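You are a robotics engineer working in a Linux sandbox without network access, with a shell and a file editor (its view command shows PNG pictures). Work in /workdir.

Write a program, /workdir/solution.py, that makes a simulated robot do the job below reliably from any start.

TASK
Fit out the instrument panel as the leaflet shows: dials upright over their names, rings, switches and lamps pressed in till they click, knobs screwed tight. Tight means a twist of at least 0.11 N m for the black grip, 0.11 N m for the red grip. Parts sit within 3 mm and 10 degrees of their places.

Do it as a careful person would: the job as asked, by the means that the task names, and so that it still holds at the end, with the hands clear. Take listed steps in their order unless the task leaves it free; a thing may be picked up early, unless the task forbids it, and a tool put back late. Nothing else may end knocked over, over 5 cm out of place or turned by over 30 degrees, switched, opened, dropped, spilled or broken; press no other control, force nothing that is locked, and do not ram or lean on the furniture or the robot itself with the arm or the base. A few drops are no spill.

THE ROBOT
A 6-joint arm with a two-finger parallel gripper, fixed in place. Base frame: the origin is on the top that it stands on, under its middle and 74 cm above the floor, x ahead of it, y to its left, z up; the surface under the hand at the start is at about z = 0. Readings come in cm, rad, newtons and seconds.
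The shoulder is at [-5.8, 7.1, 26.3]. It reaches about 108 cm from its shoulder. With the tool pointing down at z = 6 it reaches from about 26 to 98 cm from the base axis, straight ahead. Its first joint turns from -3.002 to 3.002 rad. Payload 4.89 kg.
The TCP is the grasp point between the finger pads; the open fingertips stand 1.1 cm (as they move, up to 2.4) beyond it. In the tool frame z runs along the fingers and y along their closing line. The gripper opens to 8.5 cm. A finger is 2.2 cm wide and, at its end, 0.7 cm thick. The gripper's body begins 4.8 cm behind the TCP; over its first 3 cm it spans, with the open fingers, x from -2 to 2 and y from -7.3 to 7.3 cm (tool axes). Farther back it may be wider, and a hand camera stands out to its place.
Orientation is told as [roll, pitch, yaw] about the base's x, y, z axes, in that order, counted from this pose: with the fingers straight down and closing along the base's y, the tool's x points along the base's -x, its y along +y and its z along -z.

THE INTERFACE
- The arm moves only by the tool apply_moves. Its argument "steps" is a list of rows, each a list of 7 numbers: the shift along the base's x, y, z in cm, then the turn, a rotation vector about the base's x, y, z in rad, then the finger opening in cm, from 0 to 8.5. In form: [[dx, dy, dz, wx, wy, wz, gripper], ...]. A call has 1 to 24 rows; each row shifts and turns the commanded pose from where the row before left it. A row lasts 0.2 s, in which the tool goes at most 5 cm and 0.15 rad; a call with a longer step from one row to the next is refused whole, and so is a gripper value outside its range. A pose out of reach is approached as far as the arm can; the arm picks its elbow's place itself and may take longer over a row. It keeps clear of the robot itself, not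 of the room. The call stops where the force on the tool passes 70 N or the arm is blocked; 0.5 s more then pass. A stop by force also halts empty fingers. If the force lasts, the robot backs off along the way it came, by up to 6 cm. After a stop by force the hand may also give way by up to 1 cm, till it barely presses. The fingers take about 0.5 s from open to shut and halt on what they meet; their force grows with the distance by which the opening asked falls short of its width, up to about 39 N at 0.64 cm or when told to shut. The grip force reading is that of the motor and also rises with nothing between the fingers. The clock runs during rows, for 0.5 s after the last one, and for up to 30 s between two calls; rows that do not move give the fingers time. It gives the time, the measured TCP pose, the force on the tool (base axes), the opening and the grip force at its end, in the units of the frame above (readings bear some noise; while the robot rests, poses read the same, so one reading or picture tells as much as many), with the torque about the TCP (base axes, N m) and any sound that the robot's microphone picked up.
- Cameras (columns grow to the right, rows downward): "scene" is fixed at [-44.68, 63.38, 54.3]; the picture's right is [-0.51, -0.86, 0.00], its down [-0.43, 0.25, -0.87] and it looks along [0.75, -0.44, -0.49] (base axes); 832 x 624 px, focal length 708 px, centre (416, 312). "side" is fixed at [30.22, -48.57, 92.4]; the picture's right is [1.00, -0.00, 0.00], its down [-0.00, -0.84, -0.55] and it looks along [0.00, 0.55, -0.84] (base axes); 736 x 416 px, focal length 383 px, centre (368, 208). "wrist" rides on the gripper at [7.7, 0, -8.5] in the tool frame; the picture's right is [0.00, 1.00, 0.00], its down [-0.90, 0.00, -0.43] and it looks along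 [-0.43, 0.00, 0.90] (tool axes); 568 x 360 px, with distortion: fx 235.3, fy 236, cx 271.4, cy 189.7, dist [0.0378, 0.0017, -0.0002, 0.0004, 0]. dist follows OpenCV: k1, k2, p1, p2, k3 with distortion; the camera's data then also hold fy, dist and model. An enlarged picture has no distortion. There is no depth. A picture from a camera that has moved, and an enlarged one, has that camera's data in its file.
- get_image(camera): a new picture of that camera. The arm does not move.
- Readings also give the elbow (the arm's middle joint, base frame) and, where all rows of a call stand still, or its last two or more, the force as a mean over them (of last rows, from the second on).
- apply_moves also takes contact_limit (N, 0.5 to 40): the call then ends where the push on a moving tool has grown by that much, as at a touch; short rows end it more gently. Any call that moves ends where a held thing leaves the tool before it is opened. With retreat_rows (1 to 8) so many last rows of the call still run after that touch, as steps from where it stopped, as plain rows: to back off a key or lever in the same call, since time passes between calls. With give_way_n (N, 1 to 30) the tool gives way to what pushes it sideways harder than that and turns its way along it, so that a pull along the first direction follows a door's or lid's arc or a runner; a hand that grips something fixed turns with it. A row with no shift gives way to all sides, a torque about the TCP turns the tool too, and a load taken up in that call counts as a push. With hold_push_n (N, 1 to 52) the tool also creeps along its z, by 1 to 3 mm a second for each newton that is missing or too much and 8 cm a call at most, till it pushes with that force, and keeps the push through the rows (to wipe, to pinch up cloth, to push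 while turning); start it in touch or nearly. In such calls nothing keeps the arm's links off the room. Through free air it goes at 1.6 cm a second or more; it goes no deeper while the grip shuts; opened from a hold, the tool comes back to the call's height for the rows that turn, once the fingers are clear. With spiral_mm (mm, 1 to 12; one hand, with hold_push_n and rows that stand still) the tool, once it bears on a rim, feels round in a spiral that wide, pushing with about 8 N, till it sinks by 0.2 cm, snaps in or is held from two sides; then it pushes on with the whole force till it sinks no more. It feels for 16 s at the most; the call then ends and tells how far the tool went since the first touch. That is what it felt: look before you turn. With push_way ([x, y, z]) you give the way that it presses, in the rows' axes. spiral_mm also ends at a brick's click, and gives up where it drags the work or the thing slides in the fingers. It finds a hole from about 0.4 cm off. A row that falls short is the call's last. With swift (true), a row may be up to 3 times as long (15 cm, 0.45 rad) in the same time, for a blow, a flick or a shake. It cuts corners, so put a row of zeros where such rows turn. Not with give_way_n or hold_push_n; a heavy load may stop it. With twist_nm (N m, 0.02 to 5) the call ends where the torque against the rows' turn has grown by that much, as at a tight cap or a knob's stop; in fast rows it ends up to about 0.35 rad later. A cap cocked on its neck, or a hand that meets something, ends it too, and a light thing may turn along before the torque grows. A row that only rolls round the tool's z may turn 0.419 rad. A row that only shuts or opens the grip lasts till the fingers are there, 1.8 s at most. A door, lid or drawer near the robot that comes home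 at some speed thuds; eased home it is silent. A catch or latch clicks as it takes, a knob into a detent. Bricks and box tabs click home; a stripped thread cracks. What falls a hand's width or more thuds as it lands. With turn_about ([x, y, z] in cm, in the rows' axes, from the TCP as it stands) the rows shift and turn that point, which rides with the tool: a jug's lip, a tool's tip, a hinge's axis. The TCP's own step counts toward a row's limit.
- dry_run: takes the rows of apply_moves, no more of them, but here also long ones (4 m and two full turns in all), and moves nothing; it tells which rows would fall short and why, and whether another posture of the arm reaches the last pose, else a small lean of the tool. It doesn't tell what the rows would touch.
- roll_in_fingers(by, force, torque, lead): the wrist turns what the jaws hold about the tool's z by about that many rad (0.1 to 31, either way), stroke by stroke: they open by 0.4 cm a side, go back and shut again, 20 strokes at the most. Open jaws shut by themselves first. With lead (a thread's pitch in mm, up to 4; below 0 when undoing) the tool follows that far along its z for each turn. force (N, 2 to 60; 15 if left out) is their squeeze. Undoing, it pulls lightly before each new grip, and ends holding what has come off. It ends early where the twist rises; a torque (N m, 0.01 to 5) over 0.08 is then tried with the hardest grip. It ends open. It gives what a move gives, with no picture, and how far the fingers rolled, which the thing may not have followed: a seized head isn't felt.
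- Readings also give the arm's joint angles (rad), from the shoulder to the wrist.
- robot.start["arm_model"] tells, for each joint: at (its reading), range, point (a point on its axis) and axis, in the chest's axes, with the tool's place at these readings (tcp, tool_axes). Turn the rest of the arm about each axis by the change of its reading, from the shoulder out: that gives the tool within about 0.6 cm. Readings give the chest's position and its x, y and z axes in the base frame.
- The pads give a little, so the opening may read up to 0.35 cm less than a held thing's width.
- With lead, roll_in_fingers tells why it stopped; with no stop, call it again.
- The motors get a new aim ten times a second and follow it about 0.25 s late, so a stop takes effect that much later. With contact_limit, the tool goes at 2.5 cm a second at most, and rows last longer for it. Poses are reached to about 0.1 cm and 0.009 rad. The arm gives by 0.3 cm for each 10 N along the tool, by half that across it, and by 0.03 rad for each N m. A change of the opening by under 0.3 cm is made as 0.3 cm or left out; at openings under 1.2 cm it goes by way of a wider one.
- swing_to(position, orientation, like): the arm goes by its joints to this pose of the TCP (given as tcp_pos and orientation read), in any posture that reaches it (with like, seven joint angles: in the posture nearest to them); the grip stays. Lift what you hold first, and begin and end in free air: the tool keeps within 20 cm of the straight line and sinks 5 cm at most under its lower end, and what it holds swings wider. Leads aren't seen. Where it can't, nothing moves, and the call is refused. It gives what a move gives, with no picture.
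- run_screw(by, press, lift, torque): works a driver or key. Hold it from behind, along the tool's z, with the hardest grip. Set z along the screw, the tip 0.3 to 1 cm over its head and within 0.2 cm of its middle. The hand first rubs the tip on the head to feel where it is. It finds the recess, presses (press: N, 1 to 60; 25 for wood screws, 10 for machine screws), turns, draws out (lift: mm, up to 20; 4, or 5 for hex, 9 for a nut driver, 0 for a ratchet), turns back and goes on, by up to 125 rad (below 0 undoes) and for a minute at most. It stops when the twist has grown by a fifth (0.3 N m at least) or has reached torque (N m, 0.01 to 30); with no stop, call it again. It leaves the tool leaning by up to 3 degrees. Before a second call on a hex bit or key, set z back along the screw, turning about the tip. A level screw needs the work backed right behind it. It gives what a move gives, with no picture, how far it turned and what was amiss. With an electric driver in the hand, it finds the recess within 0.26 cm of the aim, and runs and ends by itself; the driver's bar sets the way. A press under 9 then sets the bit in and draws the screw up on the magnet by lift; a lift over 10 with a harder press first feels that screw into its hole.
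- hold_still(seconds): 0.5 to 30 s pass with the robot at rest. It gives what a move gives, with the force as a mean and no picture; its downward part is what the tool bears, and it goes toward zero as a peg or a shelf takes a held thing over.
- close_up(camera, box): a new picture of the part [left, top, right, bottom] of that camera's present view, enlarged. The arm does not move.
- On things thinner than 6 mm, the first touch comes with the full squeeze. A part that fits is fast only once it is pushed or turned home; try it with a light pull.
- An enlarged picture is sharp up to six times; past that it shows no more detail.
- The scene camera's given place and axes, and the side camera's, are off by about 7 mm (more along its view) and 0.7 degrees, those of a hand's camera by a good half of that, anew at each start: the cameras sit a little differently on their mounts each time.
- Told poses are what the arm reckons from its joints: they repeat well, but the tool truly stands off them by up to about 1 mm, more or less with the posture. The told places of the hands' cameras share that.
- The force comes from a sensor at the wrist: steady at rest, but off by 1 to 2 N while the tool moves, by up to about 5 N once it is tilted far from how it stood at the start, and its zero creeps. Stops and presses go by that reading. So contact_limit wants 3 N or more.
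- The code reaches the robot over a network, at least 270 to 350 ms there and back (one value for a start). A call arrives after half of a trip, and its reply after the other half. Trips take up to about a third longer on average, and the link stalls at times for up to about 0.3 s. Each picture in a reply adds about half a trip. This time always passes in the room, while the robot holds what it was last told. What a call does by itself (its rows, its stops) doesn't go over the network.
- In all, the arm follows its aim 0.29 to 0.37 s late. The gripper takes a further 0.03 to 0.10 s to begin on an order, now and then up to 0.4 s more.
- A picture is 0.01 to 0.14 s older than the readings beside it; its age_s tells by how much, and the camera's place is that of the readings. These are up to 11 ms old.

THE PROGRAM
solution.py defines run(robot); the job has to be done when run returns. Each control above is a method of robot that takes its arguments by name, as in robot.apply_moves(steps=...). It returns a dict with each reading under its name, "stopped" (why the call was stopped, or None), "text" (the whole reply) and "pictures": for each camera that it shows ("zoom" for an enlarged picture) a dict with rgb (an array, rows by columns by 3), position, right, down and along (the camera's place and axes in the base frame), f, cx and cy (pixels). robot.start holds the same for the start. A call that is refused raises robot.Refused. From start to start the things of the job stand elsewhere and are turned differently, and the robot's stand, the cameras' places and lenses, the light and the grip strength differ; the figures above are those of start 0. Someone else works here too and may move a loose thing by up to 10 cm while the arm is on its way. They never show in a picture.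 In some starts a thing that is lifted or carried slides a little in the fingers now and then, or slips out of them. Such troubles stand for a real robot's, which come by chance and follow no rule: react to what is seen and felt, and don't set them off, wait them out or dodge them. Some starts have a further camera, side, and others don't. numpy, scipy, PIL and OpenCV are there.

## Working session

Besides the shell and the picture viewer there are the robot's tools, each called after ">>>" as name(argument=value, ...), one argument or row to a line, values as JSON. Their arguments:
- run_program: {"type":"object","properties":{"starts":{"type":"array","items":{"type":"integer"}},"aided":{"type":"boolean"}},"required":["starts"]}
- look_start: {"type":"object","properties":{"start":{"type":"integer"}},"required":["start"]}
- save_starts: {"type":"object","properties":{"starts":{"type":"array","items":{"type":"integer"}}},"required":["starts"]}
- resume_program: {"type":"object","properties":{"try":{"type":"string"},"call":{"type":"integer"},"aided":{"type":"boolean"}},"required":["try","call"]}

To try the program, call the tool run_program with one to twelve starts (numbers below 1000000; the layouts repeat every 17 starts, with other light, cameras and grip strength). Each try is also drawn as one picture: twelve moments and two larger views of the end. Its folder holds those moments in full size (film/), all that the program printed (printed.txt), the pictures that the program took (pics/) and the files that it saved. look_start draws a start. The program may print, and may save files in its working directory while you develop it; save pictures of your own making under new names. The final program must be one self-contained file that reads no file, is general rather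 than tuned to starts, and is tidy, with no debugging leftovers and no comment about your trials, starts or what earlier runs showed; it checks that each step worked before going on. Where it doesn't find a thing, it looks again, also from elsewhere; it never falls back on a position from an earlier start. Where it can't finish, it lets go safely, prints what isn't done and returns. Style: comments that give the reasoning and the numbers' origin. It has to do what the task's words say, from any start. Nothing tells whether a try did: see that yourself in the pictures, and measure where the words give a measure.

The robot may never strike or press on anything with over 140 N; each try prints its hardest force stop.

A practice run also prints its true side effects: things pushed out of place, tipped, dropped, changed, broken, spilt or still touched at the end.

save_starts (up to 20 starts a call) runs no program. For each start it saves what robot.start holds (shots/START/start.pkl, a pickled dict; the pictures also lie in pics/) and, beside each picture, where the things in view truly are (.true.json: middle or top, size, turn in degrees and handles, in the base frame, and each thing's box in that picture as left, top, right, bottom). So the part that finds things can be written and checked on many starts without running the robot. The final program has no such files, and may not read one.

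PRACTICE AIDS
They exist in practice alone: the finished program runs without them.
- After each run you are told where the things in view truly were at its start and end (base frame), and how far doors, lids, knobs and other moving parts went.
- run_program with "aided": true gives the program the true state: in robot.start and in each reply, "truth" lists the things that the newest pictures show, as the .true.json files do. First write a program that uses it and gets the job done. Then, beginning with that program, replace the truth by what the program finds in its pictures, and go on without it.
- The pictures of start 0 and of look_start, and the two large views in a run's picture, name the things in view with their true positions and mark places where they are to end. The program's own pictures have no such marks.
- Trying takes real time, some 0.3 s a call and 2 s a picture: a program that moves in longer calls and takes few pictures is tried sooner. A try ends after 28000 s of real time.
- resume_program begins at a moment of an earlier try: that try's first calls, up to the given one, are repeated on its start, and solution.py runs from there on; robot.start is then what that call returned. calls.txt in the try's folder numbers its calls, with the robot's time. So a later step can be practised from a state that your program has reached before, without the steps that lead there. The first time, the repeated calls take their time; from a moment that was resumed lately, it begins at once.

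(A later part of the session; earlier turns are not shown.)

```bash
cd /workdir && cat src/60_fitter.py
```

```text
# ---------------------------------------------------------------------------------------------
# Fetching and fitting
# ---------------------------------------------------------------------------------------------

# How each kind of part is handled, measured from pictures and by touch:
#   tips   the fingertips' height when it is picked up
#   rise   how much higher it stands in its seat
#   entry  how far it goes down into or onto its seat (a knob: before it is turned)
Handling = namedtuple("Handling", "tips rise entry")
HANDLING = {"gauge": Handling(2.36, 1.8, 2.1), "ring": Handling(0.4, 4.0, 1.3), "toggle": Handling(2.2, 1.9, 1.4),
            "lens": Handling(2.65, 1.9, 1.2), "key": Handling(2.8, 2.3, 1.4), "knob": Handling(0.3, 6.3, 0.6)}
# What clicks in is pressed from above with the fingertips: on the ring's band, or either side of the
# lever.  A dome takes one fingertip alone, since two that share its top chatter on it.  These are
# the opening, how far the hand stands aside, and the height of the pressed surface when home.
PRESSES = {"ring": (4.2, 0.0, 5.62), "toggle": (1.25, 0.0, 5.05), "lens": (1.3, 1.0, 5.75)}
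KEYED = ("gauge", "toggle", "key")      # these must keep their turn
HOVER = 1.6         # the last stop over a seat: room for a part that has slid down in the fingers
HOME = 0.3          # in its seat a part stands up to 0.25 cm high till it clicks; on a rim, 0.6 to 2.2
# Where a part is tried, along the tool's x and y: at its seat, at six places round it, and at its seat again.
# A chamfer draws it in from about 0.25 cm off.  The fingers centre it along y, so x comes first.
PROBES = [(0, 0), *(0.33 * unit(np.radians([0, 180, 60, 240, 120, 300]))), (0, 0)]
FEEL, CREEP = 0.25, 0.13    # cm a row where a touch is possible, and where it is sure: the impact grows with the speed
ALL_ROUND = np.arange(24) * np.pi / 12
LEANS = (0.0, 0.2, -0.2, 0.35, -0.35, 0.5, -0.5, 0.65, -0.65, 0.8, -0.8, 0.95)
# What to put up with, in rising order: a swing to the wrist's other posture, a leaning hand, setting a
# part down to grip it anew, and a swing with the part in hand, which takes it 30 cm high.
SWING_COST, LEAN_COST, REGRIP_COST, LOADED_SWING_COST = 1.0, 2.5, 4.5, 9.0
Way = namedtuple("Way", "cost pose back posture gap part", defaults=[None])


def measure(view, part, white):
    """Fits one expected part."""
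    if part.kind == "gauge":        # in its seat, a ring may cover the dial's edge
        return fit_gauge(view, part.xy, part.z, 1.95 if part.z else 2.4)
    if part.kind == "ring":
        return fit_ring(view, part.xy, part.z)
    return fit_outline(view, part, white, turns=(-0.15, 0.0, 0.15))


def askew(seen, part, degrees):
    """A seat leaves a part no room to shift, but one that stands high on the rim looks 0.7 cm off and more."""
    return (seen.name != part.name or abs(wrap(seen.angle - part.angle)) > np.radians(degrees)
            or np.linalg.norm(seen.xy - part.xy) > 0.6)


def headings_for(part):
    """The jaws close square to a part's axis, and on the flats of toggle and key."""
    if part.kind in ("toggle", "key") or part.endwise:
        return np.arctan2(*part.R[1::-1, part.across]) + np.array([0.5, -0.5]) * np.pi
    headings = np.arctan2(*part.R[1::-1, 2]) + ALL_ROUND
    return headings[abs(unit(headings + np.pi / 2) @ part.R[:2, 2]) < 0.13]


def tips_drop(width, lean):
    """How far the fingertips' lowest corner is below the TCP."""
    return tip_reach(width) * np.cos(lean) + 1.1 * abs(np.sin(lean))


def grasp_pose(part, heading, lean=0.0):
    """The pose whose fingertips reach 0.7 cm below the place where the part is best held, but stay off
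    what it lies on.  A leaning finger has a corner lowest, and bears best with that corner under the place."""
    place = part.hold if part.endwise else part.placed(np.array([0, 0, HANDLING[part.kind].tips + 0.7]))
    p = place - Pose((0, 0, 0), heading, lean).R @ [-1.1 * np.clip(lean / 0.8, -1, 1), 0, tip_reach(part.width)]
    return Pose(at_height(p, max(place[2] - 0.7, part.foot + 0.2) + tips_drop(part.width, lean)), heading, lean)


def righted(part, grasp):
    """A fallen part and the grasp on it, as they are once the hand's lean has turned it upright.  The
    hand turns it by 1.8 rad at the most, so one that is upside down only gets onto its side."""
    if not part.fallen or part.endwise:
        return part, grasp
    tip, z = np.arctan2(part.R[:2, 2] @ unit(grasp.heading), part.R[2, 2]), part.z
    if abs(tip) > 1.9:
        tip, z = tip - np.sign(tip) * np.pi / 2, part.middle[2] - part.width / 2
    turn = Rotation.from_rotvec(-tip * grasp.R[:, 1])
    return (Part(part.name, part.xy, grasp.heading + (1 - part.across) * np.pi / 2, part.score, z),
            Pose(part.middle + turn.apply(grasp.p - part.middle), grasp.heading, grasp.lean - tip))


def carried(grasp, part, xy, turn, z=0.0):
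    """The tool's pose that takes a part, gripped at `grasp`, to another place, turn and height.  If the
    fingers reach below where a stem begins, they stay that much higher and the part drops the rest."""
    width, (part, grasp) = part.width, righted(part, grasp)
    lowest = RACK_TOP * (part.kind in ON_RACKS) + 0.1 + tips_drop(width, grasp.lean)
    p = at_height(xy + turn2(turn) @ (grasp.p[:2] - part.xy), z + max(grasp.p[2] - part.z, lowest))
    return Pose(p, grasp.heading + turn, grasp.lean)


def stands_up(part, grasp):
    """Whether the hand can stand a part on the bench: it has no stem, and the lean stays within bounds."""
    return part.kind not in ON_RACKS and not part.endwise and min(LEANS) <= righted(part, grasp)[1].lean <= max(LEANS)


def on_bench(grasp, part, xy, turn):
    """The tool's pose that puts a part on the bench: upright if it can, else as it lay."""
    if stands_up(part, grasp):
        return carried(grasp, part, xy, turn)
    p = at_height(xy + turn2(turn) @ (grasp.p[:2] - part.xy), grasp.p[2] - part.foot)
    return Pose(p, grasp.heading + turn, grasp.lean)


class Fitter:
    def __init__(self, robot):
        self.arm = Arm(robot)
        self.kin, self.mover = self.arm.kin, Mover(self.arm)
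        self.bench = Bench(self.arm, self.mover)
        self.held = None        # the part in the hand, as it stood when it was gripped
        self.taken = None       # the way by which it was taken, with the tool's pose at the grip
        self.tried = []         # the grips tried in this step
        self.astray = None      # a part that was let go in its seat, till it has passed its check
        self.lost = None        # the name of a part that may have fallen, and where to look first

    # --- Choosing ways -------------------------------------------------------------------------

    def ways(self, pose, gaps, solids, height, plumb=None):
        """The ways to come down to a pose from `height` above it, in either posture.  Down to `plumb`
        above it, a leaning hand may come along its fingers.  The cost counts the joints' travel, and
        things that stand within 0.8 cm beside the fingers."""
        up, back = np.array([0.0, 0.0, 1.0]), -pose.R[:, 2]
        for posture in (USUAL, FLIPPED):
            joints = self.kin.allows(pose, posture, 0.03)
            if joints is None:
                continue
            for straight in (height, 3.0, plumb) if plumb and pose.lean else (height,):
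                path = [pose.shifted(straight * up), pose.shifted(straight * up + (height - straight) / back[2] * back)]
                if (all(self.kin.allows(step, posture, 0.03) is not None for step in path)
                        and clearance(self.mover.skin(between(pose, path[0], 4) + between(*path, 4), OPEN),
                                      self.mover.solids) > 1.3):
                    break
            else:
                continue
            moving = 0.08 * abs(joints - self.arm.reading["joint angles"]).max()
            for choice, gap in enumerate(gaps):
                skin = hand_points(gap) @ pose.R.T + pose.p
                body = skin[hand_points(gap)[:, 2] < -6]    # its points lie far enough apart to miss a stud
                if clearance(skin, solids) > 0.05 and skin[:, 2].min() > 0.1 and clearance(body, self.bench.studs) > 1:
                    room = np.array([solid.distance(skin + 0.6 * up).min() for solid in solids])
                    yield Way(moving + 0.5 * choice + 4 * (np.maximum(0.8 - room, 0) ** 2).sum(),
                              pose, path, posture, gap)

    def go_above(self, ways, gap=None):
        """Goes to the top of the cheapest way that the robot's dry run passes all along, also 4 mm
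        nearer to its base, which leaves room to correct the aim.  Returns that way, or None."""
        ways, swing = list(ways), SWING_COST if self.held is None else LOADED_SWING_COST
        for _ in range(min(len(ways), 60)):
            way = ways.pop(np.argmin([way.cost + swing * (way.posture != self.arm.posture) for way in ways]))
            inward = at_height(-0.4 * unit(self.kin.bearing(way.pose.p)), 0.0)
            then = [way.back[0], way.pose] + [pose.shifted(inward) for pose in (way.pose, *way.back)]
            if self.mover.reach(way.back[-1], way.posture, gap, then):
                return way
        return None

    def around_seat(self, seat, but=None):
        return [solid for solid in self.bench.obstacles(but) if -0.3 < solid.distance(at_height(seat, 4.0)) < 22]

    def ways_to_seat(self, part, grasp, seat):
        """The ways to bring a part, gripped at `grasp`, to its seat.  Only an upright hand turns a knob,
        and a fallen part that can stand on the bench gets a proper grip there first."""
        if (part.kind == "knob" and grasp.lean) or (part.fallen and part.kind not in ON_RACKS) or part.endwise:
            return []
        how, solids = HANDLING[part.kind], self.around_seat(seat, part)
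        turns = ALL_ROUND - grasp.heading
        if part.kind in KEYED:
            turns = self.bench.panel.angle - righted(part, grasp)[0].angle + np.pi * np.arange(1 + part.fallen)
        return [way for turn in turns for way in self.ways(carried(grasp, part, seat, turn, how.rise),
                                                           [part.width + 0.9], solids, how.entry + HOVER)]

    def ways_to_pick(self, part, seat, leans):
        """The ways to pick a part up, with the cost of getting it into its seat."""
        solids = [solid for solid in self.bench.obstacles(but=part) if solid.distance(part.middle) < 22]
        gaps, onward = [part.width + 1.3, part.width + 0.7], {}
        plumb = 3.0 if part.kind in ON_RACKS or part.z else 0.5     # a stem has to be drawn out straight
        for lean in leans:
            for heading in headings_for(part):
                for way in self.ways(grasp_pose(part, heading, lean), gaps, solids, OVER_ALL + 0.3 - part.foot, plumb):
                    key = (heading * (part.kind in KEYED or part.fallen), lean)
                    if key not in onward:
                        onward[key] = self.ways_to_seat(part, way.pose, seat)
                    later = [to.cost + LOADED_SWING_COST * (to.posture != way.posture) for to in onward[key]]
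                    if stands_up(part, way.pose):
                        later.append(REGRIP_COST)
                    elif part.fallen:       # it can at least be moved to where the hand has room to lean
                        later.append(3 * REGRIP_COST)
                    if later:
                        leaning = LEAN_COST * (lean != 0) + 3 * (lean ** 2 + righted(part, way.pose)[1].lean ** 2)
                        yield way._replace(cost=way.cost + leaning + min(later) + 3 * (part.score < SURE[part.kind]),
                                           part=part)

    # --- Picking up ----------------------------------------------------------------------------

    def close_look(self, part):
        around = at_height(level_grid(part.xy, part.radius + 1.0, part.radius + 1.0), part.middle[2])
        return measure(self.arm.look(around), part, self.bench.white)

    def holds(self, part):
        return abs(self.arm.width - part.width) < 0.3

    def go_to_pick(self, parts, seat):
        """Goes over the handiest of the parts.  The hand leans only where an upright one doesn't get at
        any: close to the arm's base, or at the end of its reach.  Grips that have failed cost more.  Returns
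        the way, or None."""
        for leans, limit in ((LEANS[:1], LEAN_COST + 1), (LEANS, np.inf)):
            ways = [way._replace(cost=way.cost + sum(2.0 for pose in self.tried
                                                     if np.linalg.norm(pose.p - way.pose.p) < 2
                                                     and abs(wrap(pose.heading - way.pose.heading)) < 0.8))
                    for part in parts for way in self.ways_to_pick(part, seat, leans)]
            way = self.go_above((way for way in ways if way.cost < limit), OPEN)
            if way is not None:
                self.tried.append(way.pose)
                return way
        return None

    def pick(self, name, seat):
        """Picks up a part of this name.  Things may have been moved since they were last seen, so
        the grip is aimed by pictures from right above, and planned anew if they differ."""
        near = None
        for _ in range(8):
            if not self.bench.search([name], near):
                self.lost = name, self.bench.panel.origin if near is None else near
                raise Trouble("it was not found")
            parts = self.bench.named(name)
            if name not in ("bezel ring", "toggle"):
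                parts = [max(parts, key=lambda part: part.score)]
            way = self.go_to_pick(parts, seat)
            if way is None:     # the part, or what seems to be in the way, may have been misread
                near = parts[0].xy
                self.bench.forget_around(near)
                continue
            part = way.part
            near = part.xy
            self.bench.look()
            seen = self.close_look(next((new for new in self.bench.named(name)
                                         if np.linalg.norm(new.xy - near) < 2), part))
            self.bench.forget(part)
            if seen.score < 0.92 * SURE[seen.kind]:
                continue
            self.bench.parts.append(seen)
            aimed = grasp_pose(seen, way.pose.heading + (seen.angle - part.angle) * (seen.kind in ("toggle", "key")),
                               way.pose.lean)
            skin = hand_points(way.gap) @ aimed.R.T + aimed.p
            if (seen.name == name and np.linalg.norm(seen.xy - part.xy) < 0.6
                    and clearance(skin, self.bench.obstacles(but=seen)) > 0):
                if self.grip(seen, aimed, way):
                    return
        raise Trouble("it could not be gripped")

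    def recover(self, seat):
        """Finds the lost part and picks it up, unless it has landed where the usual search sees it."""
        for _ in range(2):
< truncated lines 252-306 >
...---------------------------------------

    def rise(self, z):
        """Straight up.  Fingers that pressed on something may be told that they have lost it."""
        for _ in range(3):
            if self.arm.go(self.arm.pose.at(z)):
                return
        raise Trouble("the hand cannot rise")

    def touch_down(self, z, push=5):
        """Creeps straight down to a height at most; True if the tool met something with that push.  A
        stop with the arm blocked elsewhere is no touch to push on from."""
        through = self.arm.go(self.arm.pose.at(z), step=CREEP, contact_limit=push, rest=0)
        return not through and "blocked" not in self.arm.reading["text"]

    def ease(self):
        """Gives way to the push on the tool, down to about 3 N, so that nothing jumps when the jaws open."""
        push = self.arm.force
        if np.linalg.norm(push) > 4:
            self.arm.go(self.arm.pose.shifted(GIVE * push * (1 - 3 / np.linalg.norm(push))))

    def caught(self):
        """Whether the held part is held from both sides.  A move of 3 mm to either side meets with
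        over 9 N in all in a seat, and with 4 N of friction at most on a rim."""
        arm = self.arm
        pose, pushes = arm.pose, []
        for side in (1, -1):
            arm.go(pose.shifted(0.3 * side * pose.R[:, 1]), step=CREEP, rest=2)
            pushes.append(-side * arm.force @ pose.R[:, 1])
        arm.go(pose)
        return sum(pushes) > 7

    def work_in(self, home, spiral):
        """Takes a part that has stopped high over its seat's chamfer with a firmer touch, or on to the hole
        with a spiral; True if it is in.  One that stays high though it is held from both sides has slid down
        in the fingers."""
        arm, kind = self.arm, self.held.kind
        overlap = SHAPES[kind][:, 2].max() - HANDLING[kind].tips    # it cannot have slid further than this
        if not self.touch_down(home - 0.6, 12):
            return False
        if spiral and arm.p[2] > home + HOME and self.holds(self.held):
            arm.rows(arm.still(5), hold_push_n=10, push_way=[0, 0, -1], spiral_mm=5)
            self.ease()
        high = arm.p[2] - home
        return self.holds(self.held) and (high < HOME or (high < overlap + 0.25 and self.caught()))

    def insert(self, way, insist=True):
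        """Lowers the held part from the top of a way into a seat.  If it stays on the rim, it is lifted and
        tried all round.  The spiral comes last, since a part that is dragged under load can catch with a
        hard jolt; it would tip a ring, and it is the only way for knob and key, whose holes have no chamfer
        to speak of.  Without `insist` the part has to go right in."""
        arm, kind, home = self.arm, self.held.kind, way.pose.p[2]
        hover = way.pose.at(home + HANDLING[kind].entry + HOVER)
        probes = PROBES if insist and kind not in ("knob", "key") else PROBES[:1]
        arm.heard = ""
        for count, probe in enumerate(probes, 1):
            arm.settle(hover.shifted(at_height(turn2(hover.heading) @ probe, 0.0)))
            met = self.touch_down(home - 0.6) and self.holds(self.held)
            inside = met and arm.p[2] < home + HOME
            if met and insist and not inside:
                inside = self.work_in(home, spiral=count == len(probes) and kind != "ring")
            if inside or self.clicked():    # a part that snaps home may leave the fingers with that
                return self.ease()
            self.rise(hover.p[2])
            if not met or not self.holds(self.held):
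                break
        raise Trouble("it did not go into its seat")

    def lay(self, way, part):
        """Comes down a way till the held part rests, and leaves it there as `part`.  One that had fallen
        may settle any way up."""
        self.arm.go(way.back[0], way.pose.shifted([0, 0, -0.6]), step=CREEP, contact_limit=5, rest=0)
        if self.arm.p[2] < way.pose.p[2] + HOVER:
            if self.held.fallen:
                self.lost = part.name, part.xy
            else:
                self.bench.parts.append(part)
            self.let_go(way.gap)
        self.back_out(way.back)

    def put_on_bench(self):
        """Puts the held part on a free spot that an upright hand comes down to in either posture.  One
        that had fallen gets room for a leaning hand."""
        part, grasp = self.held, self.taken.pose
        solids = self.bench.obstacles()
        spots = self.bench.panel.to_base(level_grid((0, -8), (46, 14), 2.0).reshape(-1, 2))
        room = np.min([solid.distance(at_height(spots, 1.0)) for solid in solids], axis=0) - part.radius
        costs = np.linalg.norm(spots - self.arm.p[:2], axis=1) + 10 * np.maximum((12 if part.fallen else 5) - room, 0)
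        gaps = [part.width + 1.0]
        handy = (spot for spot in spots[np.argsort(costs)]
                 if all(self.kin.allows(Pose(at_height(spot, z), self.kin.bearing(spot) + 1.2), posture, 0.1)
                        is not None for posture in (USUAL, FLIPPED) for z in (2.0, 15.0)))
        for spot in islice(handy, 12):
            way = self.go_above(way for turn in ALL_ROUND[::2]
                                for way in self.ways(on_bench(grasp, part, spot, turn), gaps, solids, OVER_ALL + 0.3))
            if way is not None:
                self.lay(way, Part(part.name, spot, part.angle + way.pose.heading - grasp.heading, part.score))
            if self.held is None:
                return

    def put_back(self):
        """Puts the held part back where it was taken from."""
        part, way = self.held, self.taken
        if not self.mover.reach(way.back[-1], way.posture):
            return
        if part.fallen or (part.kind not in ON_RACKS and not part.z):
            return self.lay(way, part)
        self.arm.go(way.back[0])
        self.insert(way)
        self.let_go(way.gap)
        if part.z:
            self.astray = part
        else:
            self.bench.parts.append(part)
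        self.back_out(way.back)

    def put_away(self):
        """Frees the hand.  A part with a stem stands only in its rack."""
        if not self.holds(self.held):
            self.lost = self.held.name, self.arm.p[:2]
            self.let_go(self.arm.width)
        if self.held is not None and (self.held.kind not in ON_RACKS or self.held.fallen):
            self.put_on_bench()
        if self.held is not None:
            self.put_back()
        if self.held is not None:
            raise Trouble("there is no place to set it down")

    # --- Fitting -------------------------------------------------------------------------------

    def clicked(self):
        return re.search(r"heard:.*(snap|click)", self.arm.heard) is not None

    def press(self, part):
        """Presses a seated part from above, harder and harder, till it clicks."""
        arm = self.arm
        gap, aside, top = PRESSES[part.kind]
        # A toggle's head leaves room beside its lever only along its long side.
        headings = part.angle + np.array([0, np.pi]) if part.kind == "toggle" else arm.pose.heading + ALL_ROUND
        poses = [Pose(at_height(part.xy + side * aside * unit(heading + np.pi / 2), top + tip_reach(gap)), heading)
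                 for heading in headings for side in ((1, -1) if aside else (0,))]
        # The arm gives outwards under load, which a single finger bears best if it is the inner one.
        way = self.go_above((way._replace(cost=way.cost - 0.4 * self.kin.radius(pose.p)) for pose in poses
                             for way in self.ways(pose, [gap], self.around_seat(part.xy), 3.5)), gap)
        if way is None:
            raise Trouble("there is no way to press it")
        if abs(arm.width - gap) > 0.3:
            arm.jaws(gap)
        arm.settle(way.pose.shifted([0, 0, 1.2]))
        # Unclicked, a part stands up to 0.25 cm high; whatever is met much sooner is not to be forced.
        if self.touch_down(way.pose.p[2] - 0.4) and arm.p[2] < way.pose.p[2] + 0.8:
            for force in (24, 37, 50):      # push fits take 45 N at the most
                if not self.clicked():
                    arm.rows(arm.still(6), hold_push_n=force)
        self.rise(way.back[-1].p[2])
        if not self.clicked():
            raise Trouble("it did not click")

    def roll(self, by, torque=0.22):
        """Turns a knob along its thread (M6, pitch 1 mm), up to twice the twist that the task asks
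        for.  Returns how far, and why it stopped."""
        reply = self.arm.call("roll_in_fingers", by=by, force=15, torque=torque, lead=1.0 if by > 0 else -1.0)
        self.arm.resync()
        self.arm.gap = 0.0 if "still held" in reply["text"] else self.arm.width
        rolled = re.search(r"fingers rolled: ([-\d.]+)", reply["text"])
        return abs(float(rolled.group(1))) if rolled else 0.0, "".join(re.findall(r"stopped:.*", reply["text"]))

    def screw(self, way):
        """Turns a knob down its stud.  The stud has six turns of thread; a knob that is tight before
        four is cross-threaded, and is taken off again."""
        arm, rolled, why = self.arm, 0.0, ""
        slid = arm.p[2] - way.pose.p[2]
        if abs(slid) > HOME:    # after one turn the jaws are open, and can take the knob at its proper depth
            rolled, why = self.roll(2 * np.pi)
            arm.go(arm.pose.shifted([0, 0, -slid]), step=CREEP, contact_limit=5)
        while not why and rolled < 60:
            more, why = self.roll(24)
            rolled += max(more, 1.0)
        tight = "rose to the torque" in why and rolled > 25
        if tight or "still held" not in self.roll(-31, 0.3)[1]:
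            self.let_go(way.gap)
        self.rise(way.back[-1].p[2] + 1.0)
        if not tight:
            raise Trouble("it did not get tight")

    def seen_in_seat(self, part):
        """Looks at a part in its seat; in glare or shade also from other sides, and takes the best look."""
        looks = [self.close_look(part)]
        for turn in (0.0, 1.6, -1.6):
            if (looks[-1].score < SURE[part.kind]
                    and self.bench.go_over_panel(self.bench.panel.from_base(part.xy), 13, turn)):
                looks.append(self.close_look(part))
        best = max(looks, key=lambda seen: seen.score)
        return best if best.score > 0.7 * SURE[part.kind] else None

    def inspect(self, part):
        """A part that has been let go must be within half the turn allowed."""
        self.astray = self.seen_in_seat(part)
        if self.astray is None:
            self.lost = part.name, part.xy
            raise Trouble("it is not to be seen in its seat")
        if askew(self.astray, part, 5):
            raise Trouble("it sits askew")

    def check_dial(self, seat):
        """A ring that rubs on its way down may turn the dial.  Then it comes off again, and the dial's
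        step is taken up anew, from a look at the bare dial.  A ring that has tipped and lies across
        the dial has to be found first."""
        dial = min(self.bench.fitted, key=lambda part: np.linalg.norm(part.xy - seat))
        seen = self.seen_in_seat(dial)
        if seen is not None and askew(seen, dial, 7):
            self.retake(seat)
            if self.held is None:
                raise Trouble("it is not in its seat")
            self.put_away()
            self.bench.fitted.remove(dial)
            self.bench.left.insert(0, (dial.name, self.bench.left[0][1]))
            self.inspect(dial)
            raise Trouble("it turned its dial")

    def retake(self, seat):
        """Grips the part that was let go in its seat, if it is still there."""
        way = self.go_to_pick([self.astray], seat)
        if way is None:
            raise Trouble("there is no way to take it out again")
        if not self.grip(self.astray, way.pose, way):
            self.astray, self.lost = None, (self.astray.name, seat)

    def bring(self, name, seat):
        """Gets a part of this name over its seat, and returns the way down."""
        for _ in range(6):
            if self.held is None and self.astray is not None:
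                self.retake(seat)
            if self.held is None and self.lost is not None:
                self.recover(seat)
            if self.held is None:
                self.pick(name, seat)
            if self.held.name == name:
                way = self.go_above(way for way in self.ways_to_seat(self.held, self.taken.pose, seat)
                                    if way.posture == self.arm.posture or self.held.kind in ON_RACKS)
                if way is not None and self.holds(self.held):
                    return way
            self.put_away()
        raise Trouble("its seat is out of reach")

    def fit(self, name, seat, again):
        """A ring that meets its dial has most likely slid in the fingers, and a push would tip it.  So it
        is only pushed once a new grip has been tried."""
        way = self.bring(name, seat)
        part = Part(name, seat, self.bench.panel.angle, self.held.score, HANDLING[self.held.kind].rise)
        self.insert(way, insist=again or part.kind != "ring")
        if part.kind == "knob":
            self.screw(way)
        else:
            self.astray = part
            self.let_go(way.gap)
            self.rise(OVER_ALL + 1.5)
            if part.kind not in PRESSES:
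                self.inspect(part)
            elif not self.clicked():
                if part.kind == "ring":
                    self.check_dial(seat)
                self.press(part)
        self.astray, self.tried = None, []
        self.bench.fitted.append(part)

    def work(self):
        """Does the steps in their order, with four tries for each.  After a trouble the part is gripped
        anew, which also mends a grip gone askew."""
        troubles = []
        while self.bench.left:
            name, seat = step = self.bench.left[0]
            try:
                self.fit(name, self.bench.panel.to_base(seat), again=step in troubles)
                self.bench.left.pop(0)
            except Trouble:
                troubles.append(step)
                if troubles.count(step) == 4:
                    raise
                if self.held is not None:
                    with suppress(Trouble):
                        self.put_away()

    def withdraw(self):
        """Ends with an empty hand, well over the panel."""
        with suppress(Trouble):
            if self.held is not None:
                self.put_away()
        with suppress(Trouble):
            if self.held is not None:
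                height = self.arm.p[2]
                self.arm.go(self.arm.pose.at(0.0), step=FEEL, contact_limit=5)
                self.let_go(self.arm.width + 1.0)
                self.rise(height)
            for posture in (self.arm.posture, USUAL) if self.bench.panel is not None else ():
                if any(self.bench.go_over_panel((0, 0), 20, turn, posture) for turn in ALL_ROUND[::3]):
                    break
```

```bash
cd /workdir && cat src/50_bench.py
```

```text
# ---------------------------------------------------------------------------------------------
# The bench
# ---------------------------------------------------------------------------------------------

OVER_ALL = PARTS_TOP + 1.4      # clears every part
ON_RACKS = ("toggle", "lens", "key")
SEARCH_MIDDLE, SEARCH_HALF = np.array([0.0, -7.0]), np.array([62.0, 31.0])   # the bench, in the panel's frame

# Where the panel is measured from: place, height, turn and posture.  Headings all round tell the camera's
# shift from the panel's, heights tell it from a tilt, and the flipped wrist reverses its own joints' errors.
PANEL_STOPS = [((0, 5), 14, 0.0, USUAL), ((-12, 0), 14, 1.2, USUAL), ((-6, 0), 20, 2.2, USUAL),
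               ((12, 0), 14, -1.2, USUAL), ((6, 0), 20, -2.2, USUAL),
               ((0, -2), 12, 0.0, FLIPPED), ((-11, -2), 12, 1.2, FLIPPED), ((11, -2), 12, -1.2, FLIPPED)]


class Bench:
    """What is known of the bench: the panel, the loose parts, and how to look for them."""

    def __init__(self, arm, mover):
        self.arm, self.mover, self.kin = arm, mover, arm.kin
        self.panel = self.board = self.white = None     # its pose, its body, and the bench's colour
        self.left = list(STEPS)
        self.studs, self.racks, self.parts, self.fitted = [], [], [], []
        self.cells = self.likely = self.unseen = None   # places on the bench, and their weights in a search
        self.viewpoints = []

    @property
    def wanted(self):
        return [name for name, _ in self.left]

    def set_panel(self, panel, spare=0.0):
        """Takes the panel's pose, with the leaflet that leans back behind it and the wall."""
        self.panel = panel
        self.board = prism(panel.to_base(PANEL_OUTLINE), 0.0, PANEL_TOP)
        self.studs = [post(panel.to_base(xy), 0.6, 0.0, STUD_TOP) for xy in STUDS.values()]

        def behind(normals, offsets):
            normals = np.array(normals, float) @ turn3(panel.angle).T
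            return Solid(normals, np.array(offsets) + spare + normals[:, :2] @ panel.origin)

        leaflet = behind([(0, -1, 0.45), (1, 0, 0), (-1, 0, 0), (0, 0, 1)], [-14, 22, 22, 28])
        self.kin.tall = [leaflet, behind([(0, -1, 0)], [-37])]
        self.mover.solids = STAND + self.kin.tall
        self.mover.floor = OVER_ALL
        self.mover.swing_bearing = self.kin.bearing(panel.origin)

    def go_over_panel(self, xy, z, turn, posture=None):
        """Goes to the lowest pose in reach over a place on the panel; `turn` counts from its up."""
        heading = self.panel.angle + np.pi / 2 + turn
        return any(self.mover.reach(Pose(at_height(self.panel.to_base(xy), z + lift), heading), posture)
                   for lift in (0, 3, 6, 10))

    def measure_panel(self, guess):
        """Looks at a guessed panel from above, then fits it and the errors of the arm's readings
        together: the seats have less than 1 mm of play."""
        self.set_panel(guess, spare=4.0)
        if not any(self.go_over_panel((0, 0), 27, turn, USUAL) for turn in (0.0, 0.8, -0.8)):
            return False
        view = self.arm.look()
        score, panel = spot_panel(view, guess.origin, 32, 0.4)
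        if score < 0.35:
            return False
        self.set_panel(panel, spare=1.0)
        beside = at_height(panel.to_base(level_grid((0, -5), (40, 15), 1.0)), 0.0)
        self.white = bench_colour(view.sample(view.project(beside[view.in_sight(beside)])))
        views = [self.arm.look(at_height(panel.to_base(PANEL_OUTLINE), PANEL_TOP))]
        for xy, z, turn, posture in PANEL_STOPS:
            if self.go_over_panel(xy, z, turn, posture):
                views.append(self.arm.look(at_height(level_grid(panel.to_base(np.array(xy) * 0.7), 9.0, 9.0),
                                                     PANEL_TOP)))
        panel, errors, share = fit_panel(views, panel)
        if share < 0.65 or len(views) < 4:
            return False
        self.arm.correct(errors)
        self.set_panel(panel)
        return True

    def panel_guesses(self):
        """The start pictures first, then the hand camera from high poses all round."""
        guesses = [spot_panel(View(picture), (35, 0), 100, 0.8)
                   for picture in self.arm.robot.start["pictures"].values()]
        yield from (panel for score, panel in sorted(guesses, key=lambda guess: -guess[0]) if score > 0.25)
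        for bearing in (0.0, 0.7, -0.7, 1.4, -1.4):
            self.kin.tall, self.mover.solids, self.mover.floor = [], list(STAND), 32.0
            pose = Pose(at_height(self.kin.shoulder[:2] + 33 * unit(bearing), 42.0), bearing)
            if self.mover.reach(pose):
                score, panel = spot_panel(self.arm.look(), pose.p, 60, 0.8)
                if score > 0.25:
                    yield panel

    def find_panel(self):
        self.arm.go(self.arm.pose.at(max(self.arm.p[2], 38.0)))    # above the leaflet, wherever it stands
        if not any(self.measure_panel(guess) for guess in self.panel_guesses()):
            self.panel = None
            raise Trouble("the panel was not found")
        self.plan_survey()

    def plan_survey(self):
        """Works out which bench cells each of a set of viewpoints shows well."""
        local = level_grid(SEARCH_MIDDLE, SEARCH_HALF - 2, 3.0).reshape(-1, 2)
        away = prism(PANEL_OUTLINE, -1, 1).distance(at_height(local, 0.0))
        cells = at_height(self.panel.to_base(local), 1.0)
        free = (away > 1) & (np.min([solid.distance(cells) for solid in self.mover.solids], axis=0) > 1)
        self.cells, self.likely = cells[free], np.exp(-away[free] / 15)
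        self.unseen = np.ones(len(self.cells))
        for xy in level_grid((0, -10), (50, 20), 10.0).reshape(-1, 2):
            for turn in np.arange(8) * np.pi / 4:
                pose = Pose(at_height(self.panel.to_base(xy), 23.0), self.panel.angle + turn)
                if (self.kin.allows(pose, USUAL, 0.1) is None
                        or clearance(self.mover.skin([pose]), self.mover.solids) < 3):
                    continue
                self.viewpoints.append((pose, self.shown(self.arm.view_from(pose), self.cells)))

    def shown(self, view, points, slant=1.0):
        """Whether parts at these points would be in full view, within a slant from the plumb line."""
        good = np.linalg.norm(points[:, :2] - view.c[:2], axis=1) < slant * (view.c[2] - points[:, 2])
        for shift in at_height(2.6 * unit(np.arange(4) * np.pi / 2), 0.0):
            good &= view.in_sight(points + shift)
        for solid in self.mover.solids + [self.board]:
            good &= ~solid.hides(view.c, points)
        return good

    def look(self):
        """Takes a picture from where the hand stands, and brings the list of parts up to date."""
        view = self.arm.look()

        def usable(points):
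            local = self.panel.from_base(points)
            return (self.shown(view, points, 1.15) & (abs(local - SEARCH_MIDDLE) < SEARCH_HALF).all(-1)
                    & (self.board.distance(at_height(points, 1.0)) > 0.7))

        found = find_parts(view, self.white, self.wanted, usable, self.panel.angle)
        for old in self.parts:
            if old.name not in self.wanted or any(new.name == old.name and np.linalg.norm(new.xy - old.xy) < 2
                                                  for new in found):
                continue
            # Glare may hide a part once; a dial that was seen elsewhere has been moved.
            if self.shown(view, old.middle[None], 0.8)[0]:
                old.score /= 2
            if old.score > SURE[old.kind] / 2 and all(np.linalg.norm(new.xy - old.xy) > 2 for new in found):
                found.append(old)
            elif old.kind == "gauge" and old.score > SURE["gauge"] / 2 and all(new.name != old.name for new in found):
                found = [new for new in found if new.kind != "ring" or np.linalg.norm(new.xy - old.xy) > 2] + [old]
        self.parts = found
        for part in found:
            if part.kind in ON_RACKS and all(rack.distance(at_height(part.xy, 1.0)) > -0.5 for rack in self.racks):
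                self.racks.append(block(part.xy, self.panel.angle, (2.3, 1.55), 0.0, RACK_TOP))

    def look_around(self, near=None):
        """Looks from the viewpoint that shows most of what is least well seen, or of what lies
        round a place."""
        likely = self.likely if near is None else np.exp(-np.linalg.norm(self.cells[:, :2] - near, axis=1) / 6)

        def worth(viewpoint):
            pose, shown = viewpoint
            way = abs(self.kin.joints(pose, USUAL) - self.arm.reading["joint angles"]).max()
            return (likely * self.unseen)[shown].sum() / (1 + way / 12)

        for pose, shown in sorted(self.viewpoints, key=worth, reverse=True)[:30]:
            if self.mover.reach(pose, USUAL, OPEN):
                self.unseen[shown] *= 0.04
                return self.look()
        raise Trouble("no viewpoint is in reach")

    def named(self, name):
        return [part for part in self.parts if part.name == name]

    def forget(self, part):
        self.parts = [other for other in self.parts
                      if other.kind != part.kind or np.linalg.norm(other.xy - part.xy) > 2]

    def forget_around(self, xy):
        self.parts = [part for part in self.parts if np.linalg.norm(part.xy - xy) > 10]
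        self.racks = [rack for rack in self.racks if rack.distance(at_height(xy, 1.0)) > 5]

    def search(self, names, near=None):
        """Looks around till a part for each of the names is known; False if the bench has been
        gone over twice in vain."""
        self.unseen[:] = 1.0
        for _ in range(16):
            if all(len(self.named(name)) >= names.count(name) for name in names):
                return True
            self.look_around(near if self.unseen.min() > 1e-3 else None)
        return False

    def views_round(self, place, half, unhidden):
        """Enlarged pictures of a square from three sides, as far as the hand gets there; if `unhidden`,
        only from where its middle shows."""
        views = []
        for heading in self.arm.pose.heading + np.array([0, 2, -2, 1, -1, 3]) * np.pi / 3:
            poses = [Pose(place + at_height(-back * unit(heading), z), heading)
                     for back, z in ((4, 12), (0, 12), (8, 18), (0, 18))]
            poses = (pose for pose in poses if not unhidden or self.shown(self.arm.view_from(pose), place[None])[0])
            if len(views) < 3 and any(self.mover.reach(pose, USUAL, OPEN) for pose in poses):
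                views.append(self.arm.look(at_height(level_grid(place, half, half), place[2])))
        return views

    def find_fallen(self, name, near):
        """Looks for a part that may lie any way up, from a place outwards; None if it isn't found.
        What looks like it in wide pictures is checked in close ones."""
        def fit(views, places):
            if len(views) < 2 or not places:
                return None
            return FallenFit(views, name, self.white, self.obstacles(), self.parts + self.fitted).best(places)

        centres = self.panel.to_base(level_grid(SEARCH_MIDDLE, (48, 16), 16.0).reshape(-1, 2))
        checked = []
        for centre in [near] + sorted(centres, key=lambda centre: np.linalg.norm(centre - near))[:9]:
            wide = self.views_round(at_height(centre, 2.5), 12.0, False)
            places = likely_places(wide, name, self.white, centre, 11.0, 12)
            for _ in range(3):
                part = fit(wide, [place for place in places
                                  if all(np.linalg.norm(place[0][:2] - xy) > 2.5 for xy in checked)])
                if part is None or part.score < FALLEN_MAYBE:
                    break
                checked.append(part.xy)
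                close = self.views_round(part.middle, 4.5, True)
                part = fit(close, [(part.middle, np.zeros(3))]
                           + likely_places(close, name, self.white, part.xy, 3.5, 2))
                if part is not None and part.score > (FALLEN_RING_SURE if part.kind == "ring" else FALLEN_SURE):
                    return part
        return None

    def obstacles(self, but=None):
        """Everything that the fingers might meet."""
        parts = [part.solid for part in self.parts + self.fitted if part is not but]
        return self.mover.solids + self.racks + [self.board] + self.studs + parts
```

```bash
cd /workdir && sed -n 248,310p src/60_fitter.py; cat src/70_job.py; cat src/00_head.py
```

```text
    def recover(self, seat):
        """Finds the lost part and picks it up, unless it has landed where the usual search sees it."""
        for _ in range(2):
            part = self.bench.find_fallen(*self.lost)
            if part is None or (part.tilt < 0.2 and abs(part.z) < 0.4):
                self.lost = None
                self.bench.look()
                return
            self.lost = part.name, part.xy
            way = self.go_to_pick([part], seat)
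            if way is None and abs(part.R[2, 2]) < 0.35:    # fingers 2.2 cm wide have 0.6 cm to spare either side
                way = self.go_to_pick([Endwise(part, aside) for aside in (0.0, 0.6, -0.6)], seat)
            if way is not None and self.grip(way.part, way.pose, way):
                return
        raise Trouble("it has fallen where it cannot be gripped")

    def back_out(self, path):
        """Leaves along a path, or straight for its end if that is barred."""
        if not self.arm.go(*path) and not self.arm.go(path[-1]):
            raise Trouble("the hand cannot back out")

    def grip(self, part, pose, way):
        """Grips a part at a pose close to the way's, and lifts it.  False if it isn't there."""
        arm, how = self.arm, HANDLING[part.kind]
        path = [Pose(step.p + pose.p - way.pose.p, pose.heading, pose.lean) for step in way.back]
        arm.go(path[1], gap=way.gap, rest=2)
        # Down to the height of the tallest loose part at speed, then feeling for anything in the way.
        if pose.lean or part.z or part.fallen:
            down = arm.go(path[0], pose, step=FEEL, contact_limit=7)
        else:
            down = arm.go(pose.at(pose.p[2] + 5.1 - how.tips), rest=0) and arm.go(pose, step=FEEL, contact_limit=7)
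        if down:
            arm.settle(pose)
            # The full force; shut any further, empty fingers would reach lower.  A part that leans on
            # something cannot give way to a fast finger.
            arm.jaws(max(part.width - 1.0, 0.0), gently=part.fallen or part.z > 0)
        if not down or not self.holds(part):
            arm.jaws(way.gap)
            self.back_out(path)
            return False
        self.bench.forget(part)
        self.held, self.astray, self.lost = part, None, None
        # A part in a rack or seat pulls the hand to its middle, and is drawn out from there so as not to rub.
        pull = (arm.p - pose.p) @ pose.R[:, 1] * pose.R[:, 1]
        self.taken = way._replace(pose=Pose(arm.p - pull, pose.heading, pose.lean), back=path)
        self.mover.load = (part.body - pose.p) @ pose.R
        drawn = pose.shifted(pull + [0, 0, min(2.0, path[0].p[2] - pose.p[2])])
        arm.go(pose.shifted(pull), drawn, step=0.6, rest=0)
        self.back_out([step.shifted(pull) for step in path])
        if not self.holds(part):
            raise Trouble("it was lost in lifting")
        return True

    def let_go(self, gap):
        self.arm.jaws(gap)
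        self.held, self.mover.load = None, np.zeros((0, 3))

    # --- Putting down --------------------------------------------------------------------------

    def rise(self, z):
        """Straight up.  Fingers that pressed on something may be told that they have lost it."""
        for _ in range(3):


# ---------------------------------------------------------------------------------------------
# The job
# ---------------------------------------------------------------------------------------------

def run(robot):
    fitter = Fitter(robot)
    bench = fitter.bench
    try:
        bench.find_panel()
        bench.search(bench.wanted)
        fitter.work()
    except Trouble as trouble:
        print(f"Stopped at the {bench.wanted[0]}: {trouble}.")
    finally:
        fitter.withdraw()
        print("Not fitted: " + ", ".join(bench.wanted) + "." if bench.left else "The panel is fitted out.")
"""Fits out the instrument panel in the leaflet's order: dials, rings, switches, lamps, knobs, key.

The seats have less play than the cameras' stated errors, so the panel is first measured from several
sides with the hand camera, which is calibrated in the same fit.  Each part is looked at again just
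before it is gripped, lowered into its seat by touch, and checked: dials and the key by a picture,
push fits by their click, knobs by their twist.  A part that is lost on the way is searched for.
"""
```

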